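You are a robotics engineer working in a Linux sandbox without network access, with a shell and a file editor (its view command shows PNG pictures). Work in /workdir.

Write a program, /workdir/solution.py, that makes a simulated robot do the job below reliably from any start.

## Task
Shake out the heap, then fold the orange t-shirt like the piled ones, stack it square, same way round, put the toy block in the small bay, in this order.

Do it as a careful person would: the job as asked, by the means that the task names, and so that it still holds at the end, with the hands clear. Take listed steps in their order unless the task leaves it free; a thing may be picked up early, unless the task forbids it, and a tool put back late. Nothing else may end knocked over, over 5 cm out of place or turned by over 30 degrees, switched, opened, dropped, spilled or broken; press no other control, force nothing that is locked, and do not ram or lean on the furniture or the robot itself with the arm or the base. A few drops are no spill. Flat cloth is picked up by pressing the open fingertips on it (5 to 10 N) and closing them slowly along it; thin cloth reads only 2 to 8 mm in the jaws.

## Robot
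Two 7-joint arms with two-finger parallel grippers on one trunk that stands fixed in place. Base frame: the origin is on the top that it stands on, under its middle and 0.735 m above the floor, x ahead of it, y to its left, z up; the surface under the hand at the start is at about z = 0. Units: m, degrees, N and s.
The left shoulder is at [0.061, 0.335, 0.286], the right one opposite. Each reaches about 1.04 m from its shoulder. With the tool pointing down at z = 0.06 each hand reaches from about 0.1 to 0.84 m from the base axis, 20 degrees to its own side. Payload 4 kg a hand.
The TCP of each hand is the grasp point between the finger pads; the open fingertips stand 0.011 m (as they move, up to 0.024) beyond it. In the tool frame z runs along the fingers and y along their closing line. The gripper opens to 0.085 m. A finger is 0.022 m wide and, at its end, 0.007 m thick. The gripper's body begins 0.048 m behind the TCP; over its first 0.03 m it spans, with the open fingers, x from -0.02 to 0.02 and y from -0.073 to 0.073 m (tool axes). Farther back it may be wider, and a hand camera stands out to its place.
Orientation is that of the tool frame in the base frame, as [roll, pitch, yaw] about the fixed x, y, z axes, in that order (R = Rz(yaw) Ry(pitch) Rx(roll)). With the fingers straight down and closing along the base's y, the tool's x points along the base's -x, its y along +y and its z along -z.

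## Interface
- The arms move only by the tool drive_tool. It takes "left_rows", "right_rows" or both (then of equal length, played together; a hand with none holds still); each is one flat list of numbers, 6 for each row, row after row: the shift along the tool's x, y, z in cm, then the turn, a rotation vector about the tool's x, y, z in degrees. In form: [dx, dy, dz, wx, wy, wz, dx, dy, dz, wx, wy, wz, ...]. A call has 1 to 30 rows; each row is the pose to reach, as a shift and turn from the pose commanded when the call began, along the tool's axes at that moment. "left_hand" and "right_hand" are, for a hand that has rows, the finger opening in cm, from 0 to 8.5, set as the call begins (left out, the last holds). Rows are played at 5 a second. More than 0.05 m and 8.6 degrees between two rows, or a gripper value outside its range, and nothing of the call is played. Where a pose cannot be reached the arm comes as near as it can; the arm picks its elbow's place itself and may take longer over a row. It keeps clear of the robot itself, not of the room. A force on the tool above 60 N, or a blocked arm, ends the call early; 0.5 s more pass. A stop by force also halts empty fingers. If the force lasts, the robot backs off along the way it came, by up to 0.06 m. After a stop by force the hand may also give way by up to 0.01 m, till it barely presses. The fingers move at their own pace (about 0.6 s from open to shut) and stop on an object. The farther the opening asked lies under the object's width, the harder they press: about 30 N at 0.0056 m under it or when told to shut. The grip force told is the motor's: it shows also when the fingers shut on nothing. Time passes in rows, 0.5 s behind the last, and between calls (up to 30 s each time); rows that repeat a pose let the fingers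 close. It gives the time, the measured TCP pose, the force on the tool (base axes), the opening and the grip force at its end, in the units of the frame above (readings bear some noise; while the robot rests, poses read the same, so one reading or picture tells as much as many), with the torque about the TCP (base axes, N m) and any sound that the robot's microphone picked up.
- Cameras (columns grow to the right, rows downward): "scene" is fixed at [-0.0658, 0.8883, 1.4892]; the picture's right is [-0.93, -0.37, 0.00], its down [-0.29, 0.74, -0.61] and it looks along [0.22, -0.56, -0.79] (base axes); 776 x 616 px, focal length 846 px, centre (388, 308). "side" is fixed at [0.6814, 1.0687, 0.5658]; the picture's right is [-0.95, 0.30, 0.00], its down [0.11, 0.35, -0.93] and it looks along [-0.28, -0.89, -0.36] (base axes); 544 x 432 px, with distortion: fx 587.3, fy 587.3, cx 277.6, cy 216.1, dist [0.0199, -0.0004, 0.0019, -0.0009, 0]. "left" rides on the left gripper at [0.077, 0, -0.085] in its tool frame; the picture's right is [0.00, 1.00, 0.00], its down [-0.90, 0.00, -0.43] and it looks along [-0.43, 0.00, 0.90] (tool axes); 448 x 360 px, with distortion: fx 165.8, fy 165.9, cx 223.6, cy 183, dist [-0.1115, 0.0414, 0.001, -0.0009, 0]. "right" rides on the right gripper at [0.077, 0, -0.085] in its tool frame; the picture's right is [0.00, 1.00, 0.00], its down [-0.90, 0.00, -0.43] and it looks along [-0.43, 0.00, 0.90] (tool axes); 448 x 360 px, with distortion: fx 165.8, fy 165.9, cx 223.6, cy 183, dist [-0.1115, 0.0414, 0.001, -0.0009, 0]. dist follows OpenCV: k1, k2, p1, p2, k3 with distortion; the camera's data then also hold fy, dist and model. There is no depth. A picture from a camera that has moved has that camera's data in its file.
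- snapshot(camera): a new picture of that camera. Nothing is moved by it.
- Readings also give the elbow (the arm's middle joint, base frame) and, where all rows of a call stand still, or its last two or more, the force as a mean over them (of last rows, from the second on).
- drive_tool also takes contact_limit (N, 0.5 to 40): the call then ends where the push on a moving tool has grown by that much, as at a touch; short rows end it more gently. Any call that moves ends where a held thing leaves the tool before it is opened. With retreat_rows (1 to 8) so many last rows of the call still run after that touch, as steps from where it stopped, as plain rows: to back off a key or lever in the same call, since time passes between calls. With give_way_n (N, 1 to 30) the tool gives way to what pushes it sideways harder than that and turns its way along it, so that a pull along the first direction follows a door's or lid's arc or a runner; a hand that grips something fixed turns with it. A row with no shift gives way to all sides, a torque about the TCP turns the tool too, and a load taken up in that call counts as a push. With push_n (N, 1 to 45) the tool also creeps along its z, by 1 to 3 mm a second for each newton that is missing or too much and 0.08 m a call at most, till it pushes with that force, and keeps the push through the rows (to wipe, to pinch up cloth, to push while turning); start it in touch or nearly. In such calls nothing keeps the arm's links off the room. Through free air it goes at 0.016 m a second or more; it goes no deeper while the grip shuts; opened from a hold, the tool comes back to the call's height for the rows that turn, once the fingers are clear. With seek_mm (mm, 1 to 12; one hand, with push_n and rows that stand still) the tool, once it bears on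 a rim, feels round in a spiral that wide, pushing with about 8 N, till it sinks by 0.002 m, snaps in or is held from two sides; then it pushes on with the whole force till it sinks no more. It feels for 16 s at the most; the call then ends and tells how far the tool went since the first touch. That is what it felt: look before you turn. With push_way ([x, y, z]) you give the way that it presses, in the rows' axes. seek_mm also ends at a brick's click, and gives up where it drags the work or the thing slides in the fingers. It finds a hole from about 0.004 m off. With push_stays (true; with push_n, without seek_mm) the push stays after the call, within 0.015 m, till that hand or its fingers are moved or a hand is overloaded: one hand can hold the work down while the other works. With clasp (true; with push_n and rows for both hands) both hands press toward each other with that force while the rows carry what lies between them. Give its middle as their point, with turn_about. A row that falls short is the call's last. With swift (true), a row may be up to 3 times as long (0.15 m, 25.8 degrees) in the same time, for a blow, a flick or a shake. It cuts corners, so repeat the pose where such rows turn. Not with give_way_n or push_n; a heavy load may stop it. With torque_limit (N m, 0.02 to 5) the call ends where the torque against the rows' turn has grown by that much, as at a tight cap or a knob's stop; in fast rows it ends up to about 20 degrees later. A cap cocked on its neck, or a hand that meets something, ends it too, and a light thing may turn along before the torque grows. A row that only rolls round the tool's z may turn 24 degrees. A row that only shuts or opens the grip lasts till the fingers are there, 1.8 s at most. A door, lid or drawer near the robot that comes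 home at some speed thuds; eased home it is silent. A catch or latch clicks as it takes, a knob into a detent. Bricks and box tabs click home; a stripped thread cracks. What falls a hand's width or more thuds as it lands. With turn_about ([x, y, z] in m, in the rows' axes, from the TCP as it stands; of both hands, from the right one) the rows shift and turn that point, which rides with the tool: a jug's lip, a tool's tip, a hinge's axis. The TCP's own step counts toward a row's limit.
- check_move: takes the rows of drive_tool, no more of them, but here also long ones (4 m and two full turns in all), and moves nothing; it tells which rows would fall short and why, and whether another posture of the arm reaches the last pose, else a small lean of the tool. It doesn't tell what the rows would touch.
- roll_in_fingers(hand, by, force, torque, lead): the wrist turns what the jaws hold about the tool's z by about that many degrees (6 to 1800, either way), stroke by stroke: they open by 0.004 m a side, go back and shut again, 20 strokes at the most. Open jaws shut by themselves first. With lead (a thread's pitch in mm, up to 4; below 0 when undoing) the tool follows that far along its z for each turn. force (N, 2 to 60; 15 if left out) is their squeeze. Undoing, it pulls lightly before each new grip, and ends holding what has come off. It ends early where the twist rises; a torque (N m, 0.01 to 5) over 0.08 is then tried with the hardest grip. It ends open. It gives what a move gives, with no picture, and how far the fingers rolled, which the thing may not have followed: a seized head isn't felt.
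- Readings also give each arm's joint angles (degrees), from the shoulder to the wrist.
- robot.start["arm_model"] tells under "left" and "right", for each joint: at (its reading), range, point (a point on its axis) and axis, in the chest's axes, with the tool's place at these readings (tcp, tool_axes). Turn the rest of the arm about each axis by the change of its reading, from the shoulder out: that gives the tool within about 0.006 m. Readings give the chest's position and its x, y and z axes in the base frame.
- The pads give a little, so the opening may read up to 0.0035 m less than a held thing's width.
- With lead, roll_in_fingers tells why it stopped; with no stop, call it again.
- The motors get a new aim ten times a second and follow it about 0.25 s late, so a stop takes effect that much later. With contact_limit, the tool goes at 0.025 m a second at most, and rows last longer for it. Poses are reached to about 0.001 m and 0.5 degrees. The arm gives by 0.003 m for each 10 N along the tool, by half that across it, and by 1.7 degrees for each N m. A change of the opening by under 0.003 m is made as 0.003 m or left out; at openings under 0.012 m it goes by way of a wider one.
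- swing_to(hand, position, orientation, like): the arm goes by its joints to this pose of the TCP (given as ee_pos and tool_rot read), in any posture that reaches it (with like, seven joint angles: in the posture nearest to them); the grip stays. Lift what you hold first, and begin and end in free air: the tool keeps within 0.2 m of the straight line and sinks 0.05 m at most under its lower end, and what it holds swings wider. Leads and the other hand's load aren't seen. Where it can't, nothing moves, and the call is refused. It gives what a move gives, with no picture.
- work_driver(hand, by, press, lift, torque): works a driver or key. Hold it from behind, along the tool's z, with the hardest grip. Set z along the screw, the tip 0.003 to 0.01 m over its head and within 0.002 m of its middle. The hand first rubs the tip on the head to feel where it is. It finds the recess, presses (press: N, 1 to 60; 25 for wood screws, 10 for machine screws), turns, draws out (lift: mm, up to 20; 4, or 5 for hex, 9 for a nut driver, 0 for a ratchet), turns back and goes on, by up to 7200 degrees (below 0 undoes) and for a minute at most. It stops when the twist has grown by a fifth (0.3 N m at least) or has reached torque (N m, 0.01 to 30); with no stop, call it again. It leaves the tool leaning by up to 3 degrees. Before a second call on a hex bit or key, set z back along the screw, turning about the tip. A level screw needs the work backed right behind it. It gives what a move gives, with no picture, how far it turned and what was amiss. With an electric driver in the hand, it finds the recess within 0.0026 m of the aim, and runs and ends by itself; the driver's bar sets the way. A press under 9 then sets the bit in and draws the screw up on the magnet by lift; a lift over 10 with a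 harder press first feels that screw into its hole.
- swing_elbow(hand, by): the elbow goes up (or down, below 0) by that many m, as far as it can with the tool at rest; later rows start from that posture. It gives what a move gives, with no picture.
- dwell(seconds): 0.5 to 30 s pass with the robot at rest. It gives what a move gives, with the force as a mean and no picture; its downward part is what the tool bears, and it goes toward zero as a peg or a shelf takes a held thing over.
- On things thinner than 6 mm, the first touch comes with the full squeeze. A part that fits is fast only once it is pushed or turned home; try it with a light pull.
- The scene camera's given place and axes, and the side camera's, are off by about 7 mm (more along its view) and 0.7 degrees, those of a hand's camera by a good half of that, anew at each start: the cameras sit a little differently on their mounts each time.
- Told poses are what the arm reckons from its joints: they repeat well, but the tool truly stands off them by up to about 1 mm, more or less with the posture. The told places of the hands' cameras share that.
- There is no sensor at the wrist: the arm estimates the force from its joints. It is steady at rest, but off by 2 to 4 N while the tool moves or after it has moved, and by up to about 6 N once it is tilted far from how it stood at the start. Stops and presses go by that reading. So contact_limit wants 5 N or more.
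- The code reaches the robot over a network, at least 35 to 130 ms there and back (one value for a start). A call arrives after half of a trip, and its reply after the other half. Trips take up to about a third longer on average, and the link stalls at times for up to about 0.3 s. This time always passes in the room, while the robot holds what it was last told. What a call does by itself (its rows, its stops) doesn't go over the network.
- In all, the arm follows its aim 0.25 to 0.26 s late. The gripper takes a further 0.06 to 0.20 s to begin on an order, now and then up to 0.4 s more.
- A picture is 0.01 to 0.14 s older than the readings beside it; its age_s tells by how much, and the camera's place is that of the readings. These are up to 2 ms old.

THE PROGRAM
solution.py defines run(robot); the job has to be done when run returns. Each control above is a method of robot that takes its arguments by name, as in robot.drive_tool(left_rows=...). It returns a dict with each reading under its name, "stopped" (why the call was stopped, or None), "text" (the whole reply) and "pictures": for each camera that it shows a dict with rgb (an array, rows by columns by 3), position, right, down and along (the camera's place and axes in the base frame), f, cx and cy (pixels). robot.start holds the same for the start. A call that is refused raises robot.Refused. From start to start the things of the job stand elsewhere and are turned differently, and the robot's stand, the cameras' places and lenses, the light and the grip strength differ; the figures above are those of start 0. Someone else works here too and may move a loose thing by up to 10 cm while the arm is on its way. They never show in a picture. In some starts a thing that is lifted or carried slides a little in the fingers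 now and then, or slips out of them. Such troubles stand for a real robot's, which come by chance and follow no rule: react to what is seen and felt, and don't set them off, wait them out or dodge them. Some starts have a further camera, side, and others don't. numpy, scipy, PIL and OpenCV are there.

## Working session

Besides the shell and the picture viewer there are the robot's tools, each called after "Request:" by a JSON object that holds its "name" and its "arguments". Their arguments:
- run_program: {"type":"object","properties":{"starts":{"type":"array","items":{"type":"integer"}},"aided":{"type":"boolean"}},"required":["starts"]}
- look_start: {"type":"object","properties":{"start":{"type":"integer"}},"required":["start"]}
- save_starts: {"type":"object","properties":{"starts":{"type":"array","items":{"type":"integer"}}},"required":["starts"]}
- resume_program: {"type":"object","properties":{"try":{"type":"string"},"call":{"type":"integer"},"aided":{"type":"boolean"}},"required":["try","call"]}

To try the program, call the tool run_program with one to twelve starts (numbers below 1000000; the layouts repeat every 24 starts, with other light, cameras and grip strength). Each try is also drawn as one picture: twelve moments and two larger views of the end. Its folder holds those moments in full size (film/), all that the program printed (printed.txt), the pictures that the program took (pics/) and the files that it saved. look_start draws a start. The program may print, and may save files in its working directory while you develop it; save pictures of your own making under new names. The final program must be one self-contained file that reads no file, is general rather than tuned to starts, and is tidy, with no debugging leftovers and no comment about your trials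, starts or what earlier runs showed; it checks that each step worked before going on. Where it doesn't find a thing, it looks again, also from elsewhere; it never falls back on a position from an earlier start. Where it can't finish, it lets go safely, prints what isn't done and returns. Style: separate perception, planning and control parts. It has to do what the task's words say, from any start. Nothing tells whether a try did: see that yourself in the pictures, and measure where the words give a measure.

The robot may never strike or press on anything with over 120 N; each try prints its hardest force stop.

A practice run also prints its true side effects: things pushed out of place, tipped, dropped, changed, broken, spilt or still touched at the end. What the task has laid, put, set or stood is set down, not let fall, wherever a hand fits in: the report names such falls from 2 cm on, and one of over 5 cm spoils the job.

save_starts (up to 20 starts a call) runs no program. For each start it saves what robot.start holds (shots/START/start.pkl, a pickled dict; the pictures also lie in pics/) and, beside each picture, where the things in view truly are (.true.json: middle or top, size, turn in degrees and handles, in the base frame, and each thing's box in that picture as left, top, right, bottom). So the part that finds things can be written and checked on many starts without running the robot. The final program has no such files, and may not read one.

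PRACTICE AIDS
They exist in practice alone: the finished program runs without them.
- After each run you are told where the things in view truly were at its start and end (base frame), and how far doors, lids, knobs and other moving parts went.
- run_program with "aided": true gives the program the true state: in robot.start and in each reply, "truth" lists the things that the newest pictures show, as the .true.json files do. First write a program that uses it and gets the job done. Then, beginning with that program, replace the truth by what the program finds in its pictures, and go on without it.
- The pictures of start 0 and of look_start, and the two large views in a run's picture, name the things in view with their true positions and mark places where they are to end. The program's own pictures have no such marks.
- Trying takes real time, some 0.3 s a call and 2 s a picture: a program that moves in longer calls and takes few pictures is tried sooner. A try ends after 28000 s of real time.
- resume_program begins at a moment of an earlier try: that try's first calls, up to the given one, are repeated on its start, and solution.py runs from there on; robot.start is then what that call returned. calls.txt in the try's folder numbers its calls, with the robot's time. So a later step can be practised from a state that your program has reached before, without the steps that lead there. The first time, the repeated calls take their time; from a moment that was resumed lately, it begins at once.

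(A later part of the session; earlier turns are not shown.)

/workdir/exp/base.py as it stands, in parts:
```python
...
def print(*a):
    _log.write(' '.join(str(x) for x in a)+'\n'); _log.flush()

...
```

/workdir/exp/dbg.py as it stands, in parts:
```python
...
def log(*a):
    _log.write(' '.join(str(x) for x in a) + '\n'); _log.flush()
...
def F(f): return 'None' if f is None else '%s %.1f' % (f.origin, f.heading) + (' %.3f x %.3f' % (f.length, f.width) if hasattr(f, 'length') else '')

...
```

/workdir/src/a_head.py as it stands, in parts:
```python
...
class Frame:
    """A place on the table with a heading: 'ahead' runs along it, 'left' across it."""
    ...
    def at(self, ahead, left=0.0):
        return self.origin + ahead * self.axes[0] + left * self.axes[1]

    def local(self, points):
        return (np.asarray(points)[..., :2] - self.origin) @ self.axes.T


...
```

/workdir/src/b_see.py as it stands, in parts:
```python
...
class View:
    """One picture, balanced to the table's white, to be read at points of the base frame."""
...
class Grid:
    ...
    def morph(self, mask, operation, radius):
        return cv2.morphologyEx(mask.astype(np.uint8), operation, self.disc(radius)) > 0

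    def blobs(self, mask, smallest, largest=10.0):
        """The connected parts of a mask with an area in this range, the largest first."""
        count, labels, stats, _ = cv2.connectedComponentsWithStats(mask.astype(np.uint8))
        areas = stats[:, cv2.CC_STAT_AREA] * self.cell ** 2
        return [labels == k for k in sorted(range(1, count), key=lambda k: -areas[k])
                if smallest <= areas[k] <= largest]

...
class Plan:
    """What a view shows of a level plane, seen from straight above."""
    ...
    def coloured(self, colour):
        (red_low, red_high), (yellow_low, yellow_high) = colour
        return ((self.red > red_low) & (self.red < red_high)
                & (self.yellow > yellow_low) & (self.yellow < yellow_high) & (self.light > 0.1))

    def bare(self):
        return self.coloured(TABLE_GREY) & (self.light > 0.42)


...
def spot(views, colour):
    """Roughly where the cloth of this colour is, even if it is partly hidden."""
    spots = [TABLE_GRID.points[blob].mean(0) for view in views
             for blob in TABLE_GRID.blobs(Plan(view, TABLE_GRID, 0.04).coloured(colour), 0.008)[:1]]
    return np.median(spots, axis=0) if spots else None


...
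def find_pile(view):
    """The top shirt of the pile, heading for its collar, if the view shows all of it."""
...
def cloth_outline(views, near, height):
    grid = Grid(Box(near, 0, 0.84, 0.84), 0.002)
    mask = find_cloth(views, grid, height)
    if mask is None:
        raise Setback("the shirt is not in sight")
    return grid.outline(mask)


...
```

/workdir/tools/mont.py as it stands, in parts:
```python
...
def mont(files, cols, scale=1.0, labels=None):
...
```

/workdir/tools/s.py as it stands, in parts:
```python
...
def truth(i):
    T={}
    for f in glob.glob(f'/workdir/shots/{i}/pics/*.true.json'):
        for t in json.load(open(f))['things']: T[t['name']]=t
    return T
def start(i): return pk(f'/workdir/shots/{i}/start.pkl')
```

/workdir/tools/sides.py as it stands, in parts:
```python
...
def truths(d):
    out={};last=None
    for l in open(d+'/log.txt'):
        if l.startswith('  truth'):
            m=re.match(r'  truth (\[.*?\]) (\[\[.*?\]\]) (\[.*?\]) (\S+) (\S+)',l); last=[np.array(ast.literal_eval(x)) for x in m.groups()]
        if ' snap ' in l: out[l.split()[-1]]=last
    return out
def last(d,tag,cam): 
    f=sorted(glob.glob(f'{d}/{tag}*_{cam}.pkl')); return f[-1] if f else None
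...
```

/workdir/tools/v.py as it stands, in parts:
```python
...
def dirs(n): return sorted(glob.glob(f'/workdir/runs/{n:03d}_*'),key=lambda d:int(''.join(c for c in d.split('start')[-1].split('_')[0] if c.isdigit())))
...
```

View /workdir/out/a.png

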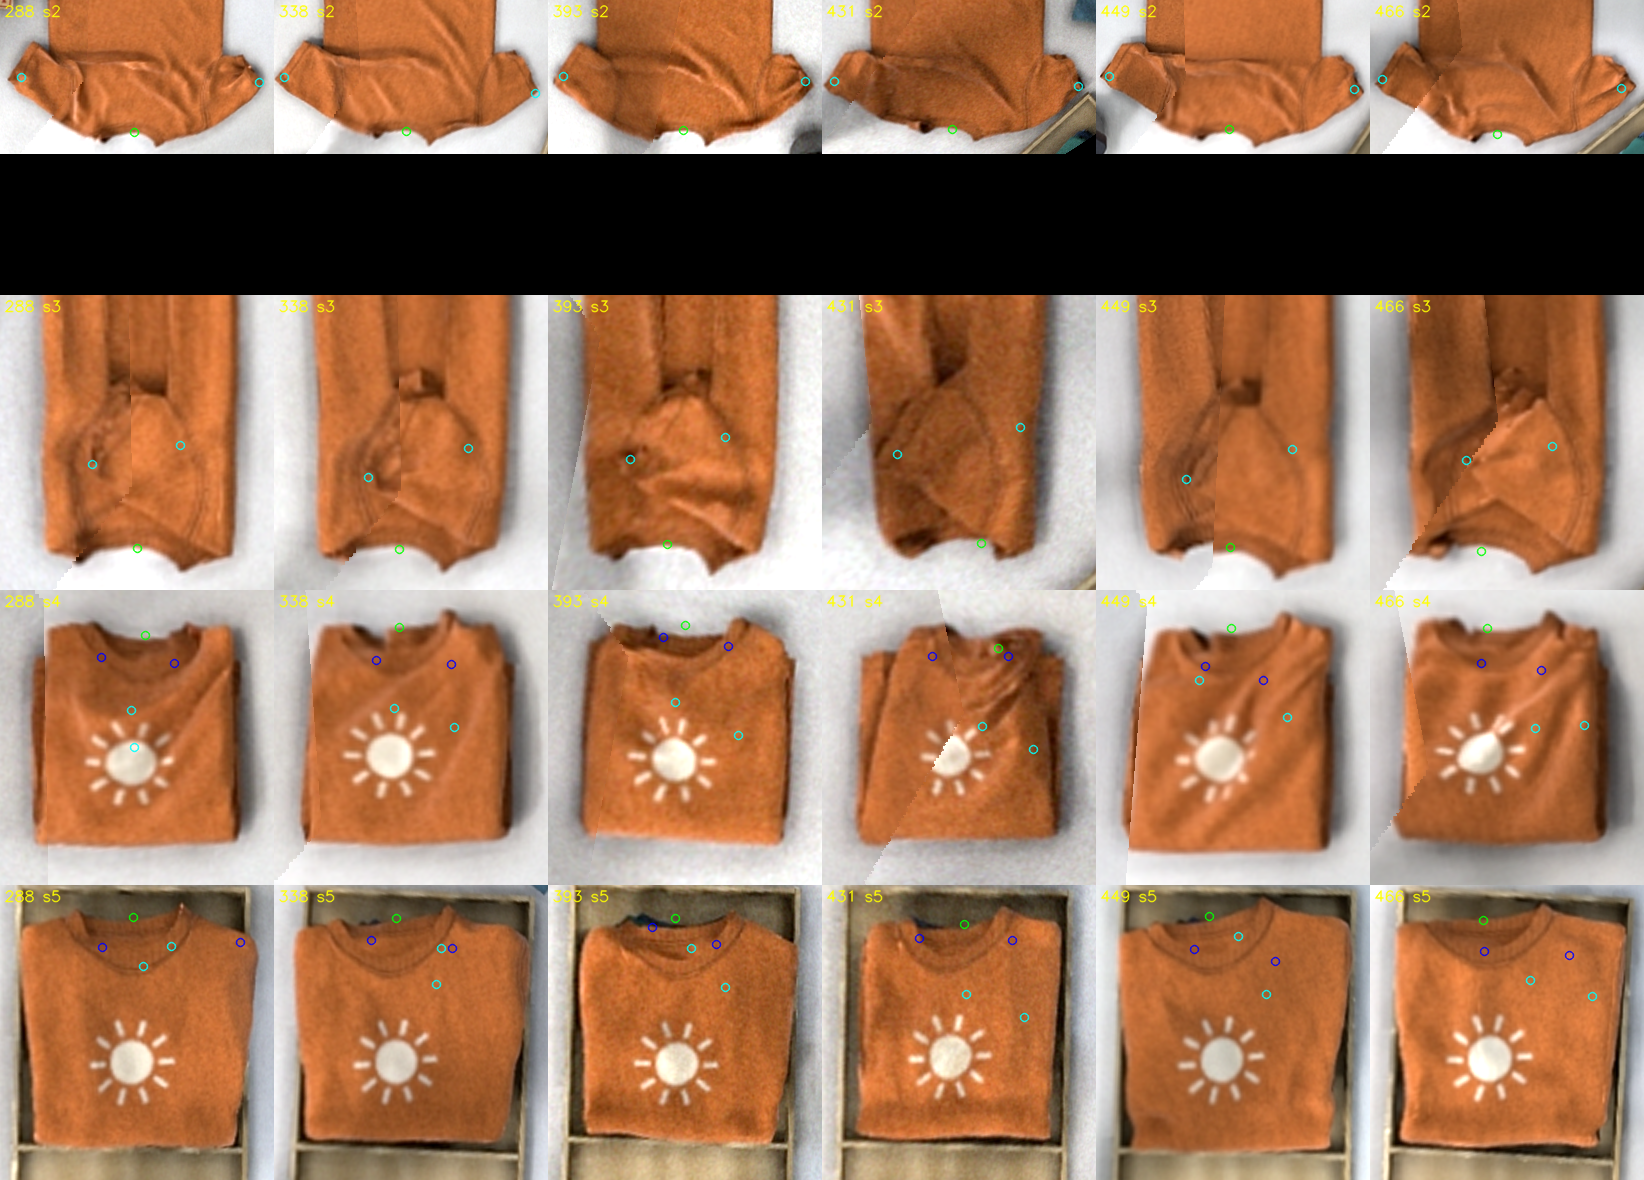

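```bash
cd /workdir && cat > tools/neckrow.py <<'E'
from tools.sides import *
for run in sys.argv[1:]:
 for d in dirs(int(run)):
  try:
    T=truths(d); txt=open(d+'/log.txt').read()
    def fr(key):
        m=re.findall(key+r' \[(.*?)\] (\S+)',txt)[-1]; return S.Frame(np.array(m[0].split(),float),float(m[1]))
    F1,F2=fr('is_spread True'),fr('is_open True'); f=lambda q:'%4d,%4d'%tuple(1000*q)
    t1,t2,t3=[T[os.path.basename(last(d,t,'right'))[:-4]] for t in ('s1','s2','s3')]
    o=F2.local(S.cloth_outline([S.View(pk(last(d,'s3',c)),.02) for c in S.HANDS],F2.at(-.2),.006))
    print(d.split('start')[-1].rjust(4),'s1 neck',f(F1.local(t1[2])),'| s2 in F1',f(F1.local(t2[2])),'F2 in F1',f(F1.local(F2.origin)),'%5.1f'%(F2.heading-F1.heading),'| s2',f(F2.local(t2[2])),'tips',f(F2.local(t2[1][2])),f(F2.local(t2[1][3])),'| s3',f(F2.local(t3[2])),' '.join('%d/%d'%(1000*o[abs(o[:,0]-a)<.005,1].max(),-1000*o[abs(o[:,0]-a)<.005,1].min()) for a in (-.03,-.2,-.34)))
  except Exception as e: print(d[-4:],'-')
E
python -m tools.neckrow 10; python -m tools.stages 10 s1 0.0012 4 288 313 338 431 449 466 393 516
```

```text
 288 s1 neck -178,  17 | s2 in F1 -449,   0 F2 in F1  -47,   6   1.4 | s2 -402,   4 tips -310,-224 -300, 210 | s3 -397,  12 88/78 95/82 97/76
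 313 s1 neck -184,  13 | s2 in F1 -462, -12 F2 in F1  -98,  71  18.9 | s2 -372,  38 tips -330,-203 -223, 208 | s3 -369,  39 90/89 92/97 83/93
 338 s1 neck -165,  26 | s2 in F1 -451,  17 F2 in F1  -52, -18  -4.0 | s2 -400,   7 tips -330,-227 -301, 231 | s3 -395,  21 88/85 93/85 94/77
 367 s1 neck -176,  27 | s2 in F1 -445,  23 F2 in F1  -51,  -5  -3.2 | s2 -394,   6 tips -315,-226 -301, 212 | s3 -387,  13 73/103 82/96 90/88
 393 s1 neck -173,  14 | s2 in F1 -462,  -2 F2 in F1  -65,   8   1.9 | s2 -397,   2 tips -308,-219 -298, 221 | s3 -392,  16 85/84 90/90 88/81
 431 s1 neck -179,  19 | s2 in F1 -441,   5 F2 in F1  -44,   3   1.3 | s2 -396,  11 tips -317,-217 -308, 226 | s3 -398, -22 90/83 86/79 75/72
 449 s1 neck -178,  23 | s2 in F1 -440,  14 F2 in F1  -44,   0  -1.3 | s2 -395,   5 tips -323,-221 -298, 225 | s3 -390,  14 82/91 91/88 93/80
 466 s1 neck -188,  27 | s2 in F1 -445,  16 F2 in F1  -40,  -1  -0.2 | s2 -405,  16 tips -320,-209 -305, 227 | s3 -403,  26 78/92 87/94 89/90
 485 s1 neck -174,  19 | s2 in F1 -456,   4 F2 in F1  -51,   3   0.7 | s2 -404,   5 tips -313,-221 -301, 215 | s3 -402,  13 82/86 100/84 100/77
 516 s1 neck -187,  27 | s2 in F1 -446,  17 F2 in F1  -50,  15   1.8 | s2 -395,  15 tips -326,-227 -301, 223 | s3 -394,  17 74/84 80/85 84/80
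 548 s1 neck -182,  16 | s2 in F1 -457,   5 F2 in F1  -56,   7   1.2 | s2 -400,   5 tips -315,-222 -296, 220 | s3 -395,  15 88/85 94/85 97/80
 573 s1 neck -177,  20 | s2 in F1 -447,   4 F2 in F1  -44,   8   1.2 | s2 -403,   4 tips -309,-218 -302, 213 | s3 -395,   8 85/82 93/86 90/81
```

View /workdir/out/a.png

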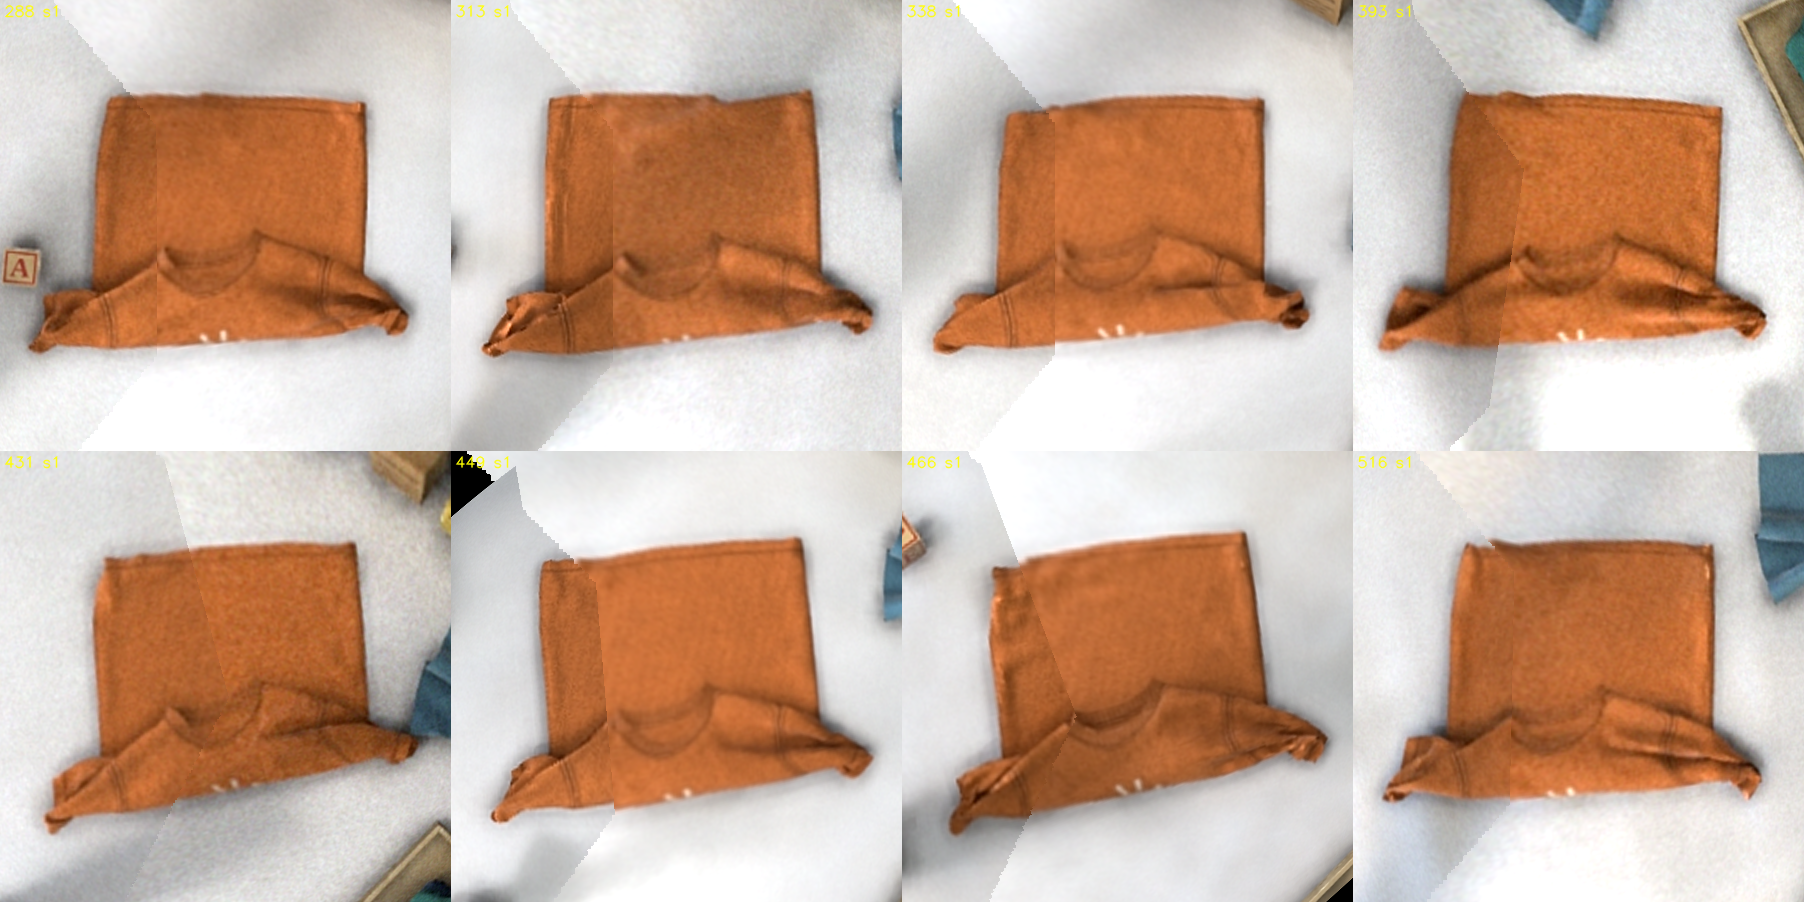

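```bash
cd /workdir && sed -n 1,48p runs/010_start516/log.txt | grep -E "snap|SETB|strain|^=" | cut -c1-160; sed -n 89,109p runs/010_start367/log.txt | cut -c1-240; for n in 288 338 393 449 466 516; do grep truth runs/010_start$n/log.txt | awk '{printf "%s ", $(NF-1)}'; echo; done; python - <<'E'
from tools.s import *
S=mod()
print(truth(12)['folded teal t-shirt'])
st=start(12); 
for f in sorted(glob.glob('runs/010_start516/sv*.pkl')):
    p=pk(f); v=S.View(p,None if 'scene' in f or 'side' in f else 0.02); q=S.find_pile(v); print(f[-14:],np.round(p['position'],2),S.spot([v],S.TEAL),q and q.origin)
cv2.imwrite('out/a.png',mont([rgb(pk(f),(448,360),1.0) for f in sorted(glob.glob('runs/010_start516/sv*right.pkl'))],4,1.0))
E
```

```text
sv strain 0.0
   #5 snap sv_left
   #6 snap sv_right
sv strain 0.1
   #8 snap svb_right
   #9 snap sv_scene
   #10 snap sv_side
   #11 snap svb_left
   #12 snap svc_right
sv strain 0.0
   #16 snap svd_right
   #17 snap svb_scene
   #18 snap svb_side
   #19 snap svc_left
   #20 snap sve_right
flap strain 4.1
     ? 16:l.fixed 0.010 | 17:l.fixed 0.009
     l 67:1,18 28:-2,6 -11:-1,3 -50:-6,8 -50:-6,8 -50:-6,8 -50:-6,8 -50:-6,8* -50:-10,4 -50:-8,6 -50:-6,8 -50:-3,10 -50:-9,6 -50:-13,16 -50:-13,16 -50:-19,23 -50:-33,25 -50:-49,12
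     r -67:-2,6 -61:-1,4 -56:-1,2 -50:0,0 -50:0,0 -50:0,0 -50:0,0 -50:0,0* -50:-4,-3 -50:-2,-1 -50:1,1 -50:3,3 -50:-9,6 -50:-21,9 -50:-19,23 -50:-26,31 -50:-26,31 -50:-27,17
   #27 drive_tool 14 {'left_hand': 4.0, 'right_hand': 4.0} t 64.6 real 4 None
      l [0.2832, 0.1583, 0.2065] [0.6, 0.4, -0.1] w 0.0395 0.0 [ 52   7  13 120   2  58 -55]
      r [0.3981, -0.0264, 0.2068] [0.2, 0.3, -0.8] w 0.0395 0.1 [ 55  25  21  96 -14  61 -89]
   #28 drive_tool 13 {'left_hand': 4.0, 'right_hand': 4.0} t 67.7 real 9 None
      l [0.2456, 0.1459, 0.0313] [0.2, -0.8, 0.9] w 0.0395 0.3 [ 46  33   1 131   0  26   5]
      r [0.3939, -0.0124, 0.0296] [-1.5, 0.1, 1.2] w 0.0395 0.1 [ 53  42  14 104 -17  36 -79]
   #29 drive_tool 1 {'left_hand': 0, 'right_hand': 0} t 73.3 real 54 None
      l [0.2456, 0.1459, 0.0314] [0.4, -0.8, 0.9] w 0.002 36.2 [ 46  33   1 131   0  26   6]
      r [0.3941, -0.0119, 0.0304] [-1.6, 0.7, 2.2] w 0.0025 17.1 [ 53  42  14 104 -17  36 -79]
   #30 drive_tool 11 {} t 76.2 real 25 None
      l [0.087, 0.0001, 0.0317] [0.4, 0.4, 1.1] w 0.002 36.0 [ 71  42  -8 111  -6  46 -22]
      r [0.2293, -0.1673, 0.0323] [-0.7, 0.1, 0.6] w 0.0025 17.0 [ 15  36  -9 134 -25  28 -50]
   #31 drive_tool 11 {'left_hand': 2.0, 'right_hand': 2.0} t 78.4 real 17 stopped in row 9 (left hand): the arm was blocked (arm near the robot's body); the commanded pose is now the measured one
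      l [0.0775, -0.0159, 0.0344] [0.9, -0.2, 0.5] w 0.02 0.1 [ 64  52 -11  96 -12  65 -15]
      r [0.2162, -0.1889, 0.0334] [-0.2, -1.2, 0.3] w 0.0205 0.0 [-20  48 -24 137 -29  27 -22]
      ! ["left hand out of reach, approached as far as the arm can: row 9 (row 9: the arm would meet the robot's body; short by 0.015 m and 7.0 degrees)", 'stops so far: 1', "stopped in row 9 (left hand): the arm was blocked (arm near the r
SETBACK open_collar stopped in row 9 (left hand): the arm was blocked (arm near the robot's body); the commanded pose is now the measured one
0.21 0.68 0.93 0.52 0.27 0.32 
0.21 0.66 0.95 0.52 0.28 0.3 
0.2 0.69 0.94 0.51 0.27 0.28 
0.21 0.69 0.94 0.51 0.27 0.31 
0.21 0.69 0.94 0.51 0.27 0.3 
0.2 0.68 0.94 0.49 0.25 0.25 
{'name': 'folded teal t-shirt', 'centre': [0.384, -0.362, 0.036], 'size': [0.189, 0.229, 0.021], 'yaw': -103.0, 'tilt': 0, 'foot_top_z': [0.026, 0.047], 'box': [-86, 76, 11, 193]}
16/sv_left.pkl [0.59 0.36 0.43] None None
6/sv_right.pkl [ 0.57 -0.05  0.43] [0.6540953  0.64551804] None
6/sv_scene.pkl [0.37 0.83 0.65] [ 0.37817549 -0.36984591] [ 0.38107597 -0.36802469]
16/sv_side.pkl [-0.35  1.42  0.84] [0.24545107 0.66227685] None
6/svb_left.pkl [0.59 0.36 0.43] None None
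/svb_right.pkl [0.48 0.11 0.4 ] None None
/svb_scene.pkl [0.37 0.83 0.65] None None
6/svb_side.pkl [-0.35  1.42  0.84] [0.2355585  0.66216888] None
6/svc_left.pkl [0.57 0.36 0.43] None None
/svc_right.pkl [0.48 0.11 0.4 ] [0.62479806 0.61442649] None
/svc_scene.pkl [0.37 0.83 0.65] [ 0.37871121 -0.36964224] [ 0.38278655 -0.36747702]
6/svc_side.pkl [-0.35  1.42  0.84] None None
6/svd_left.pkl [0.57 0.36 0.43] None None
/svd_right.pkl [0.36 0.49 0.44] None None
6/sve_left.pkl [0.58 0.37 0.43] None None
/sve_right.pkl [0.36 0.49 0.44] None None
/svf_right.pkl [0.26 0.54 0.44] [0.48569231 0.77213575] None
/svg_right.pkl [0.26 0.54 0.44] [0.50436955 0.77246367] None
/svh_right.pkl [ 0.59 -0.07  0.41] None None
/svi_right.pkl [ 0.38 -0.38  0.41] [ 0.37987684 -0.36211795] [ 0.37853969 -0.36202214]
```

View /workdir/out/a.png

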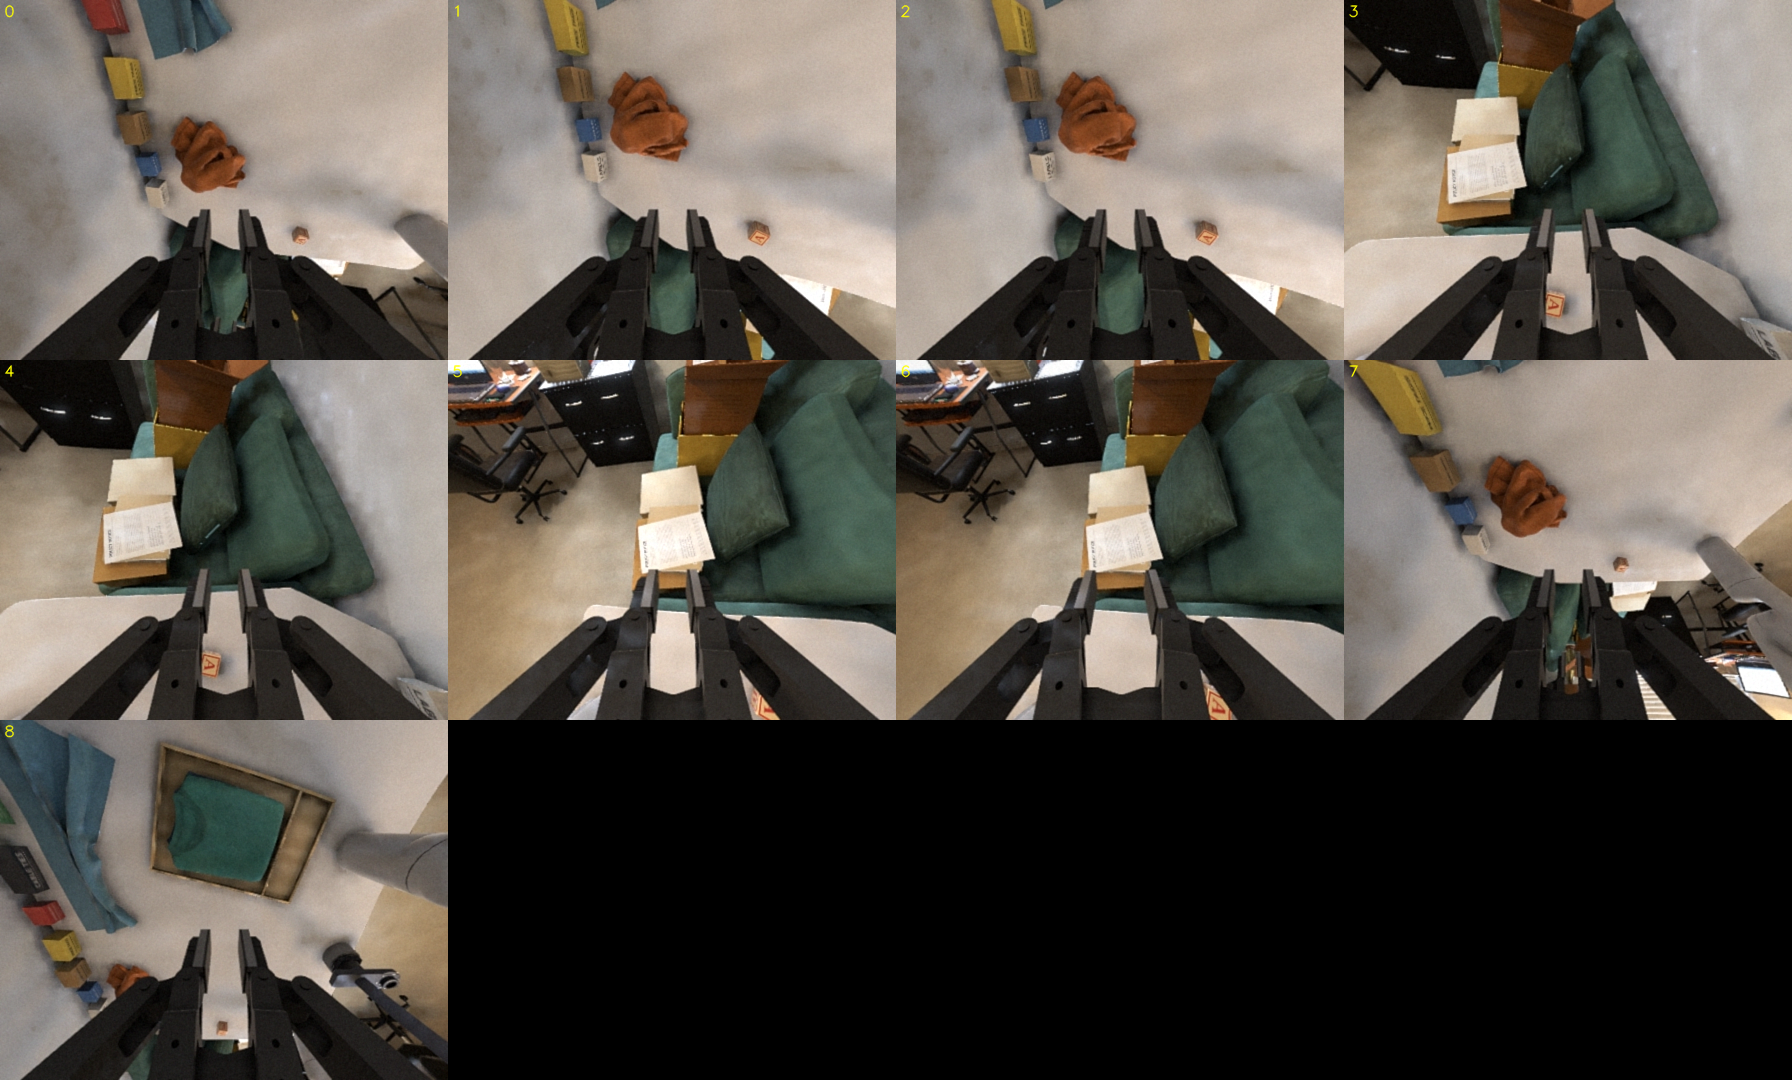

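Request:
{"name": "save_starts", "arguments": {"starts": [600,601,602,603,604,605,606,607,608,609,610,611,612,613,614,615,616,617,618,619]}}

```text
shots/600: start.pkl, pics/000_scene.true.json, pics/000_right.true.json, pics/000_left.true.json, pics/000_side.true.json
shots/601: start.pkl, pics/000_scene.true.json, pics/000_right.true.json, pics/000_left.true.json, pics/000_side.true.json
shots/602: start.pkl, pics/000_scene.true.json, pics/000_right.true.json, pics/000_left.true.json, pics/000_side.true.json
shots/603: start.pkl, pics/000_scene.true.json, pics/000_right.true.json, pics/000_left.true.json, pics/000_side.true.json
shots/604: start.pkl, pics/000_scene.true.json, pics/000_right.true.json, pics/000_left.true.json, pics/000_side.true.json
shots/605: start.pkl, pics/000_scene.true.json, pics/000_right.true.json, pics/000_left.true.json, pics/000_side.true.json
shots/606: start.pkl, pics/000_scene.true.json, pics/000_right.true.json, pics/000_left.true.json, pics/000_side.true.json
shots/607: start.pkl, pics/000_scene.true.json, pics/000_right.true.json, pics/000_left.true.json, pics/000_side.true.json
shots/608: start.pkl, pics/000_scene.true.json, pics/000_right.true.json, pics/000_left.true.json, pics/000_side.true.json
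shots/609: start.pkl, pics/000_scene.true.json, pics/000_right.true.json, pics/000_left.true.json, pics/000_side.true.json
shots/610: start.pkl, pics/000_scene.true.json, pics/000_right.true.json, pics/000_left.true.json, pics/000_side.true.json
shots/611: start.pkl, pics/000_scene.true.json, pics/000_right.true.json, pics/000_left.true.json, pics/000_side.true.json
shots/612: start.pkl, pics/000_scene.true.json, pics/000_right.true.json, pics/000_left.true.json, pics/000_side.true.json
shots/613: start.pkl, pics/000_scene.true.json, pics/000_right.true.json, pics/000_left.true.json, pics/000_side.true.json
shots/614: start.pkl, pics/000_scene.true.json, pics/000_right.true.json, pics/000_left.true.json, pics/000_side.true.json
shots/615: start.pkl, pics/000_scene.true.json, pics/000_right.true.json, pics/000_left.true.json, pics/000_side.true.json
shots/616: start.pkl, pics/000_scene.true.json, pics/000_right.true.json, pics/000_left.true.json, pics/000_side.true.json
shots/617: start.pkl, pics/000_scene.true.json, pics/000_right.true.json, pics/000_left.true.json, pics/000_side.true.json
shots/618: start.pkl, pics/000_scene.true.json, pics/000_right.true.json, pics/000_left.true.json, pics/000_side.true.json
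shots/619: start.pkl, pics/000_scene.true.json, pics/000_right.true.json, pics/000_left.true.json, pics/000_side.true.json
```

Request:
{"name": "save_starts", "arguments": {"starts": [620,621,622,623,624,625,626,627,628,629,630,631,632,633,634,635,636,637,638,639]}}

```text
shots/620: start.pkl, pics/000_scene.true.json, pics/000_right.true.json, pics/000_left.true.json, pics/000_side.true.json
shots/621: start.pkl, pics/000_scene.true.json, pics/000_right.true.json, pics/000_left.true.json, pics/000_side.true.json
shots/622: start.pkl, pics/000_scene.true.json, pics/000_right.true.json, pics/000_left.true.json, pics/000_side.true.json
shots/623: start.pkl, pics/000_scene.true.json, pics/000_right.true.json, pics/000_left.true.json, pics/000_side.true.json
shots/624: start.pkl, pics/000_scene.true.json, pics/000_right.true.json, pics/000_left.true.json, pics/000_side.true.json
shots/625: start.pkl, pics/000_scene.true.json, pics/000_right.true.json, pics/000_left.true.json, pics/000_side.true.json
shots/626: start.pkl, pics/000_scene.true.json, pics/000_right.true.json, pics/000_left.true.json, pics/000_side.true.json
shots/627: start.pkl, pics/000_scene.true.json, pics/000_right.true.json, pics/000_left.true.json, pics/000_side.true.json
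shots/628: start.pkl, pics/000_scene.true.json, pics/000_right.true.json, pics/000_left.true.json, pics/000_side.true.json
shots/629: start.pkl, pics/000_scene.true.json, pics/000_right.true.json, pics/000_left.true.json, pics/000_side.true.json
shots/630: start.pkl, pics/000_scene.true.json, pics/000_right.true.json, pics/000_left.true.json, pics/000_side.true.json
shots/631: start.pkl, pics/000_scene.true.json, pics/000_right.true.json, pics/000_left.true.json, pics/000_side.true.json
shots/632: start.pkl, pics/000_scene.true.json, pics/000_right.true.json, pics/000_left.true.json, pics/000_side.true.json
shots/633: start.pkl, pics/000_scene.true.json, pics/000_right.true.json, pics/000_left.true.json, pics/000_side.true.json
shots/634: start.pkl, pics/000_scene.true.json, pics/000_right.true.json, pics/000_left.true.json, pics/000_side.true.json
shots/635: start.pkl, pics/000_scene.true.json, pics/000_right.true.json, pics/000_left.true.json, pics/000_side.true.json
shots/636: start.pkl, pics/000_scene.true.json, pics/000_right.true.json, pics/000_left.true.json, pics/000_side.true.json
shots/637: start.pkl, pics/000_scene.true.json, pics/000_right.true.json, pics/000_left.true.json, pics/000_side.true.json
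shots/638: start.pkl, pics/000_scene.true.json, pics/000_right.true.json, pics/000_left.true.json, pics/000_side.true.json
shots/639: start.pkl, pics/000_scene.true.json, pics/000_right.true.json, pics/000_left.true.json, pics/000_side.true.json
```

Request:
{"name": "save_starts", "arguments": {"starts": [640,641,642,643,644,645,646,647,516,655,660,679,684,658,664,671,682,688,695,703]}}

```text
shots/640: start.pkl, pics/000_scene.true.json, pics/000_right.true.json, pics/000_left.true.json, pics/000_side.true.json
shots/641: start.pkl, pics/000_scene.true.json, pics/000_right.true.json, pics/000_left.true.json, pics/000_side.true.json
shots/642: start.pkl, pics/000_scene.true.json, pics/000_right.true.json, pics/000_left.true.json, pics/000_side.true.json
shots/643: start.pkl, pics/000_scene.true.json, pics/000_right.true.json, pics/000_left.true.json, pics/000_side.true.json
shots/644: start.pkl, pics/000_scene.true.json, pics/000_right.true.json, pics/000_left.true.json, pics/000_side.true.json
shots/645: start.pkl, pics/000_scene.true.json, pics/000_right.true.json, pics/000_left.true.json, pics/000_side.true.json
shots/646: start.pkl, pics/000_scene.true.json, pics/000_right.true.json, pics/000_left.true.json, pics/000_side.true.json
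shots/647: start.pkl, pics/000_scene.true.json, pics/000_right.true.json, pics/000_left.true.json, pics/000_side.true.json
shots/516: start.pkl, pics/000_scene.true.json, pics/000_right.true.json, pics/000_left.true.json, pics/000_side.true.json
shots/655: start.pkl, pics/000_scene.true.json, pics/000_right.true.json, pics/000_left.true.json, pics/000_side.true.json
shots/660: start.pkl, pics/000_scene.true.json, pics/000_right.true.json, pics/000_left.true.json, pics/000_side.true.json
shots/679: start.pkl, pics/000_scene.true.json, pics/000_right.true.json, pics/000_left.true.json, pics/000_side.true.json
shots/684: start.pkl, pics/000_scene.true.json, pics/000_right.true.json, pics/000_left.true.json, pics/000_side.true.json
shots/658: start.pkl, pics/000_scene.true.json, pics/000_right.true.json, pics/000_left.true.json, pics/000_side.true.json
shots/664: start.pkl, pics/000_scene.true.json, pics/000_right.true.json, pics/000_left.true.json, pics/000_side.true.json
shots/671: start.pkl, pics/000_scene.true.json, pics/000_right.true.json, pics/000_left.true.json, pics/000_side.true.json
shots/682: start.pkl, pics/000_scene.true.json, pics/000_right.true.json, pics/000_left.true.json, pics/000_side.true.json
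shots/688: start.pkl, pics/000_scene.true.json, pics/000_right.true.json, pics/000_left.true.json, pics/000_side.true.json
shots/695: start.pkl, pics/000_scene.true.json, pics/000_right.true.json, pics/000_left.true.json, pics/000_side.true.json
shots/703: start.pkl, pics/000_scene.true.json, pics/000_right.true.json, pics/000_left.true.json, pics/000_side.true.json
```

```bash
cd /workdir && python - <<'E'
from tools.s import *
S=mod(); G=S.TABLE_GRID
good={'t':[],'o':[]};bad={'t':[],'o':[]}; per={}
for n in sorted(map(int,[d for d in os.listdir('shots') if d.isdigit()])):
    T=truth(n); st=start(n)
    for name,p in st['pictures'].items():
        v=S.View(p,.085 if name in S.HANDS else None); P=S.Plan(v,G,0.04)
        for key,col,tn in (('t',S.TEAL,'folded teal t-shirt'),('o',S.ORANGE,'orange t-shirt')):
            c=(T.get(tn) or truth(n%24).get(tn))['centre'][:2]
            for b in G.blobs(G.morph(P.coloured(col)&P.seen,cv2.MORPH_OPEN,0.008),0.004):
                rim=G.morph(b,cv2.MORPH_DILATE,0.06)&~G.morph(b,cv2.MORPH_DILATE,0.012)&P.seen
                sh=(P.bare()|P.coloured(S.TRAY_WOOD))[rim].mean(); e=np.linalg.norm(G.points[b].mean(0)-c)
                r=(n,name,round(b.sum()*G.cell**2,3),round(sh,2),round(P.coloured(S.TRAY_WOOD)[rim].mean(),2),round(e,2))
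                (good if e<.15 else bad)[key].append(r)
                if e<.15: per.setdefault((n,key),[]).append(r)
for k in 'to':
    print(k,'good share',np.percentile([r[3] for r in good[k]],[0,5,25,50]),'area',np.percentile([r[2] for r in good[k]],[0,5,25,50,100]),'tray',np.percentile([r[4] for r in good[k]],[0,5,25,50]))
    print(' bad',len(bad[k]),sorted(bad[k],key=lambda r:-r[3])[:14])
    print(' worst best',sorted([max(v,key=lambda r:r[3]) for (n,kk),v in per.items() if kk==k],key=lambda r:r[3])[:6])
    print(' none',[n for n in map(int,[d for d in os.listdir('shots') if d.isdigit()]) if (n,k) not in per])
E
```

```text
t good share [0.25 0.35 0.48 0.88] area [0.004 0.005 0.009 0.021 0.038] tray [0.03  0.127 0.33  0.53 ]
 bad 74 [(703, 'scene', np.float64(0.01), np.float64(0.81), np.float64(0.0), np.float64(0.99)), (631, 'side', np.float64(0.01), np.float64(0.54), np.float64(0.0), np.float64(0.99)), (660, 'right', np.float64(0.01), np.float64(0.45), np.float64(0.0), np.float64(0.97)), (603, 'right', np.float64(0.005), np.float64(0.44), np.float64(0.0), np.float64(0.87)), (610, 'right', np.float64(0.004), np.float64(0.43), np.float64(0.0), np.float64(0.91)), (618, 'right', np.float64(0.006), np.float64(0.42), np.float64(0.0), np.float64(0.86)), (631, 'scene', np.float64(0.009), np.float64(0.42), np.float64(0.0), np.float64(0.9)), (695, 'scene', np.float64(0.006), np.float64(0.42), np.float64(0.0), np.float64(0.91)), (6, 'right', np.float64(0.009), np.float64(0.41), np.float64(0.0), np.float64(0.93)), (626, 'right', np.float64(0.006), np.float64(0.41), np.float64(0.0), np.float64(0.97)), (1, 'right', np.float64(0.008), np.float64(0.39), np.float64(0.0), np.float64(0.98)), (640, 'right', np.float64(0.006), np.float64(0.39), np.float64(0.0), np.float64(0.89)),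 (644, 'right', np.float64(0.006), np.float64(0.39), np.float64(0.0), np.float64(1.04)), (600, 'right', np.float64(0.007), np.float64(0.36), np.float64(0.0), np.float64(0.88))]
 worst best [(17, 'right', np.float64(0.009), np.float64(0.61), np.float64(0.52), np.float64(0.05)), (20, 'right', np.float64(0.033), np.float64(0.92), np.float64(0.63), np.float64(0.01)), (644, 'right', np.float64(0.036), np.float64(0.93), np.float64(0.61), np.float64(0.01)), (5, 'right', np.float64(0.035), np.float64(0.95), np.float64(0.58), np.float64(0.01)), (22, 'right', np.float64(0.035), np.float64(0.95), np.float64(0.59), np.float64(0.0)), (619, 'scene', np.float64(0.009), np.float64(0.95), np.float64(0.43), np.float64(0.09))]
 none []
o good share [0.45 0.65 0.79 0.91] area [0.004 0.006 0.019 0.027 0.064] tray [0.   0.   0.   0.01]
 bad 0 []
 worst best [(629, 'scene', np.float64(0.024), np.float64(0.73), np.float64(0.07), np.float64(0.01)), (622, 'scene', np.float64(0.022), np.float64(0.77), np.float64(0.02), np.float64(0.05)), (5, 'scene', np.float64(0.026), np.float64(0.79), np.float64(0.04), np.float64(0.03)), (0, 'side', np.float64(0.035), np.float64(0.8), np.float64(0.0), np.float64(0.02)), (646, 'scene', np.float64(0.028), np.float64(0.81), np.float64(0.02), np.float64(0.03)), (682, 'side', np.float64(0.035), np.float64(0.81), np.float64(0.01), np.float64(0.02))]
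 none []
```

```bash
cd /workdir && python - <<'E'
from tools.sides import *
def neck(local,near=0.0,span=0.13):
    st=np.arange(-span,span,0.004)+near
    prof=np.array([(-local[abs(local[:,1]-y)<0.003,0]).max() if (abs(local[:,1]-y)<0.003).any() else 0 for y in st])
    # water level
    level=np.minimum(np.maximum.accumulate(prof),np.maximum.accumulate(prof[::-1])[::-1]); w=(level-prof)
    pts=np.c_[st,prof].astype(np.float32); h=cv2.convexHull(np.r_[pts,[[st[0],0],[st[-1],0]]].astype(np.float32))[:,0]; h=h[h[:,1]>0.01]; h=h[np.argsort(h[:,0])]
    w2=np.interp(st,h[:,0],h[:,1])-prof; w2=np.maximum(w2-0.4*w2.max(),0)
    return (st@w/max(w.sum(),1e-9), st@w2/w2.sum(), w.max())
for run in (9,10):
 for d in dirs(run):
  try:
    T=truths(d); txt=open(d+'/log.txt').read()
    m=re.findall('is_open True'+r' \[(.*?)\] (\S+)',txt)[-1]; F=S.Frame(np.array(m[0].split(),float),float(m[1])); row=d[-9:]
    for tag in ('s2','s3'):
        t=T[os.path.basename(last(d,tag,'right'))[:-4]]
        o=F.local(S.cloth_outline([S.View(pk(last(d,tag,c)),.02) for c in S.HANDS],F.at(-.2),.005)); n=F.local(t[2])[1]
        a,b,dep=neck(o,span=0.13 if tag=='s2' else .075); row+=' | %s true %3d water %+3d hull %+3d depth %d'%(tag,1000*n,1000*(a-n),1000*(b-n),1000*dep)
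    print(row)
  except Exception as e: pass
E
```

```text
_start288 | s2 true   4 water  +5 hull  +3 depth 15 | s3 true  12 water +10 hull  +5 depth 12
_start313 | s2 true  38 water  +7 hull  -4 depth 6 | s3 true  39 water +10 hull  -4 depth 3
_start338 | s2 true   7 water  +6 hull  -6 depth 13 | s3 true  21 water +10 hull  +0 depth 9
_start367 | s2 true   6 water  +6 hull  -2 depth 12 | s3 true  13 water  +0 hull  -3 depth 16
_start393 | s2 true   2 water  +6 hull  +0 depth 16 | s3 true  16 water  +4 hull  -2 depth 12
_start431 | s2 true  11 water +13 hull  +3 depth 10 | s3 true -22 water +19 hull +15 depth 17
_start449 | s2 true   5 water  +7 hull  +0 depth 11 | s3 true  14 water  +9 hull  +1 depth 10
_start466 | s2 true  16 water  -3 hull  -7 depth 18 | s3 true  26 water  +8 hull  -4 depth 9
_start485 | s2 true   5 water  +8 hull  +4 depth 15 | s3 true  13 water  +3 hull  +2 depth 17
_start516 | s2 true  15 water  +1 hull  -2 depth 15 | s3 true  17 water  +4 hull  -2 depth 11
_start548 | s2 true   5 water  +6 hull  +4 depth 16 | s3 true  15 water  +9 hull  +5 depth 14
_start573 | s2 true   4 water  +9 hull  +3 depth 12 | s3 true   8 water  +6 hull  +2 depth 13
```

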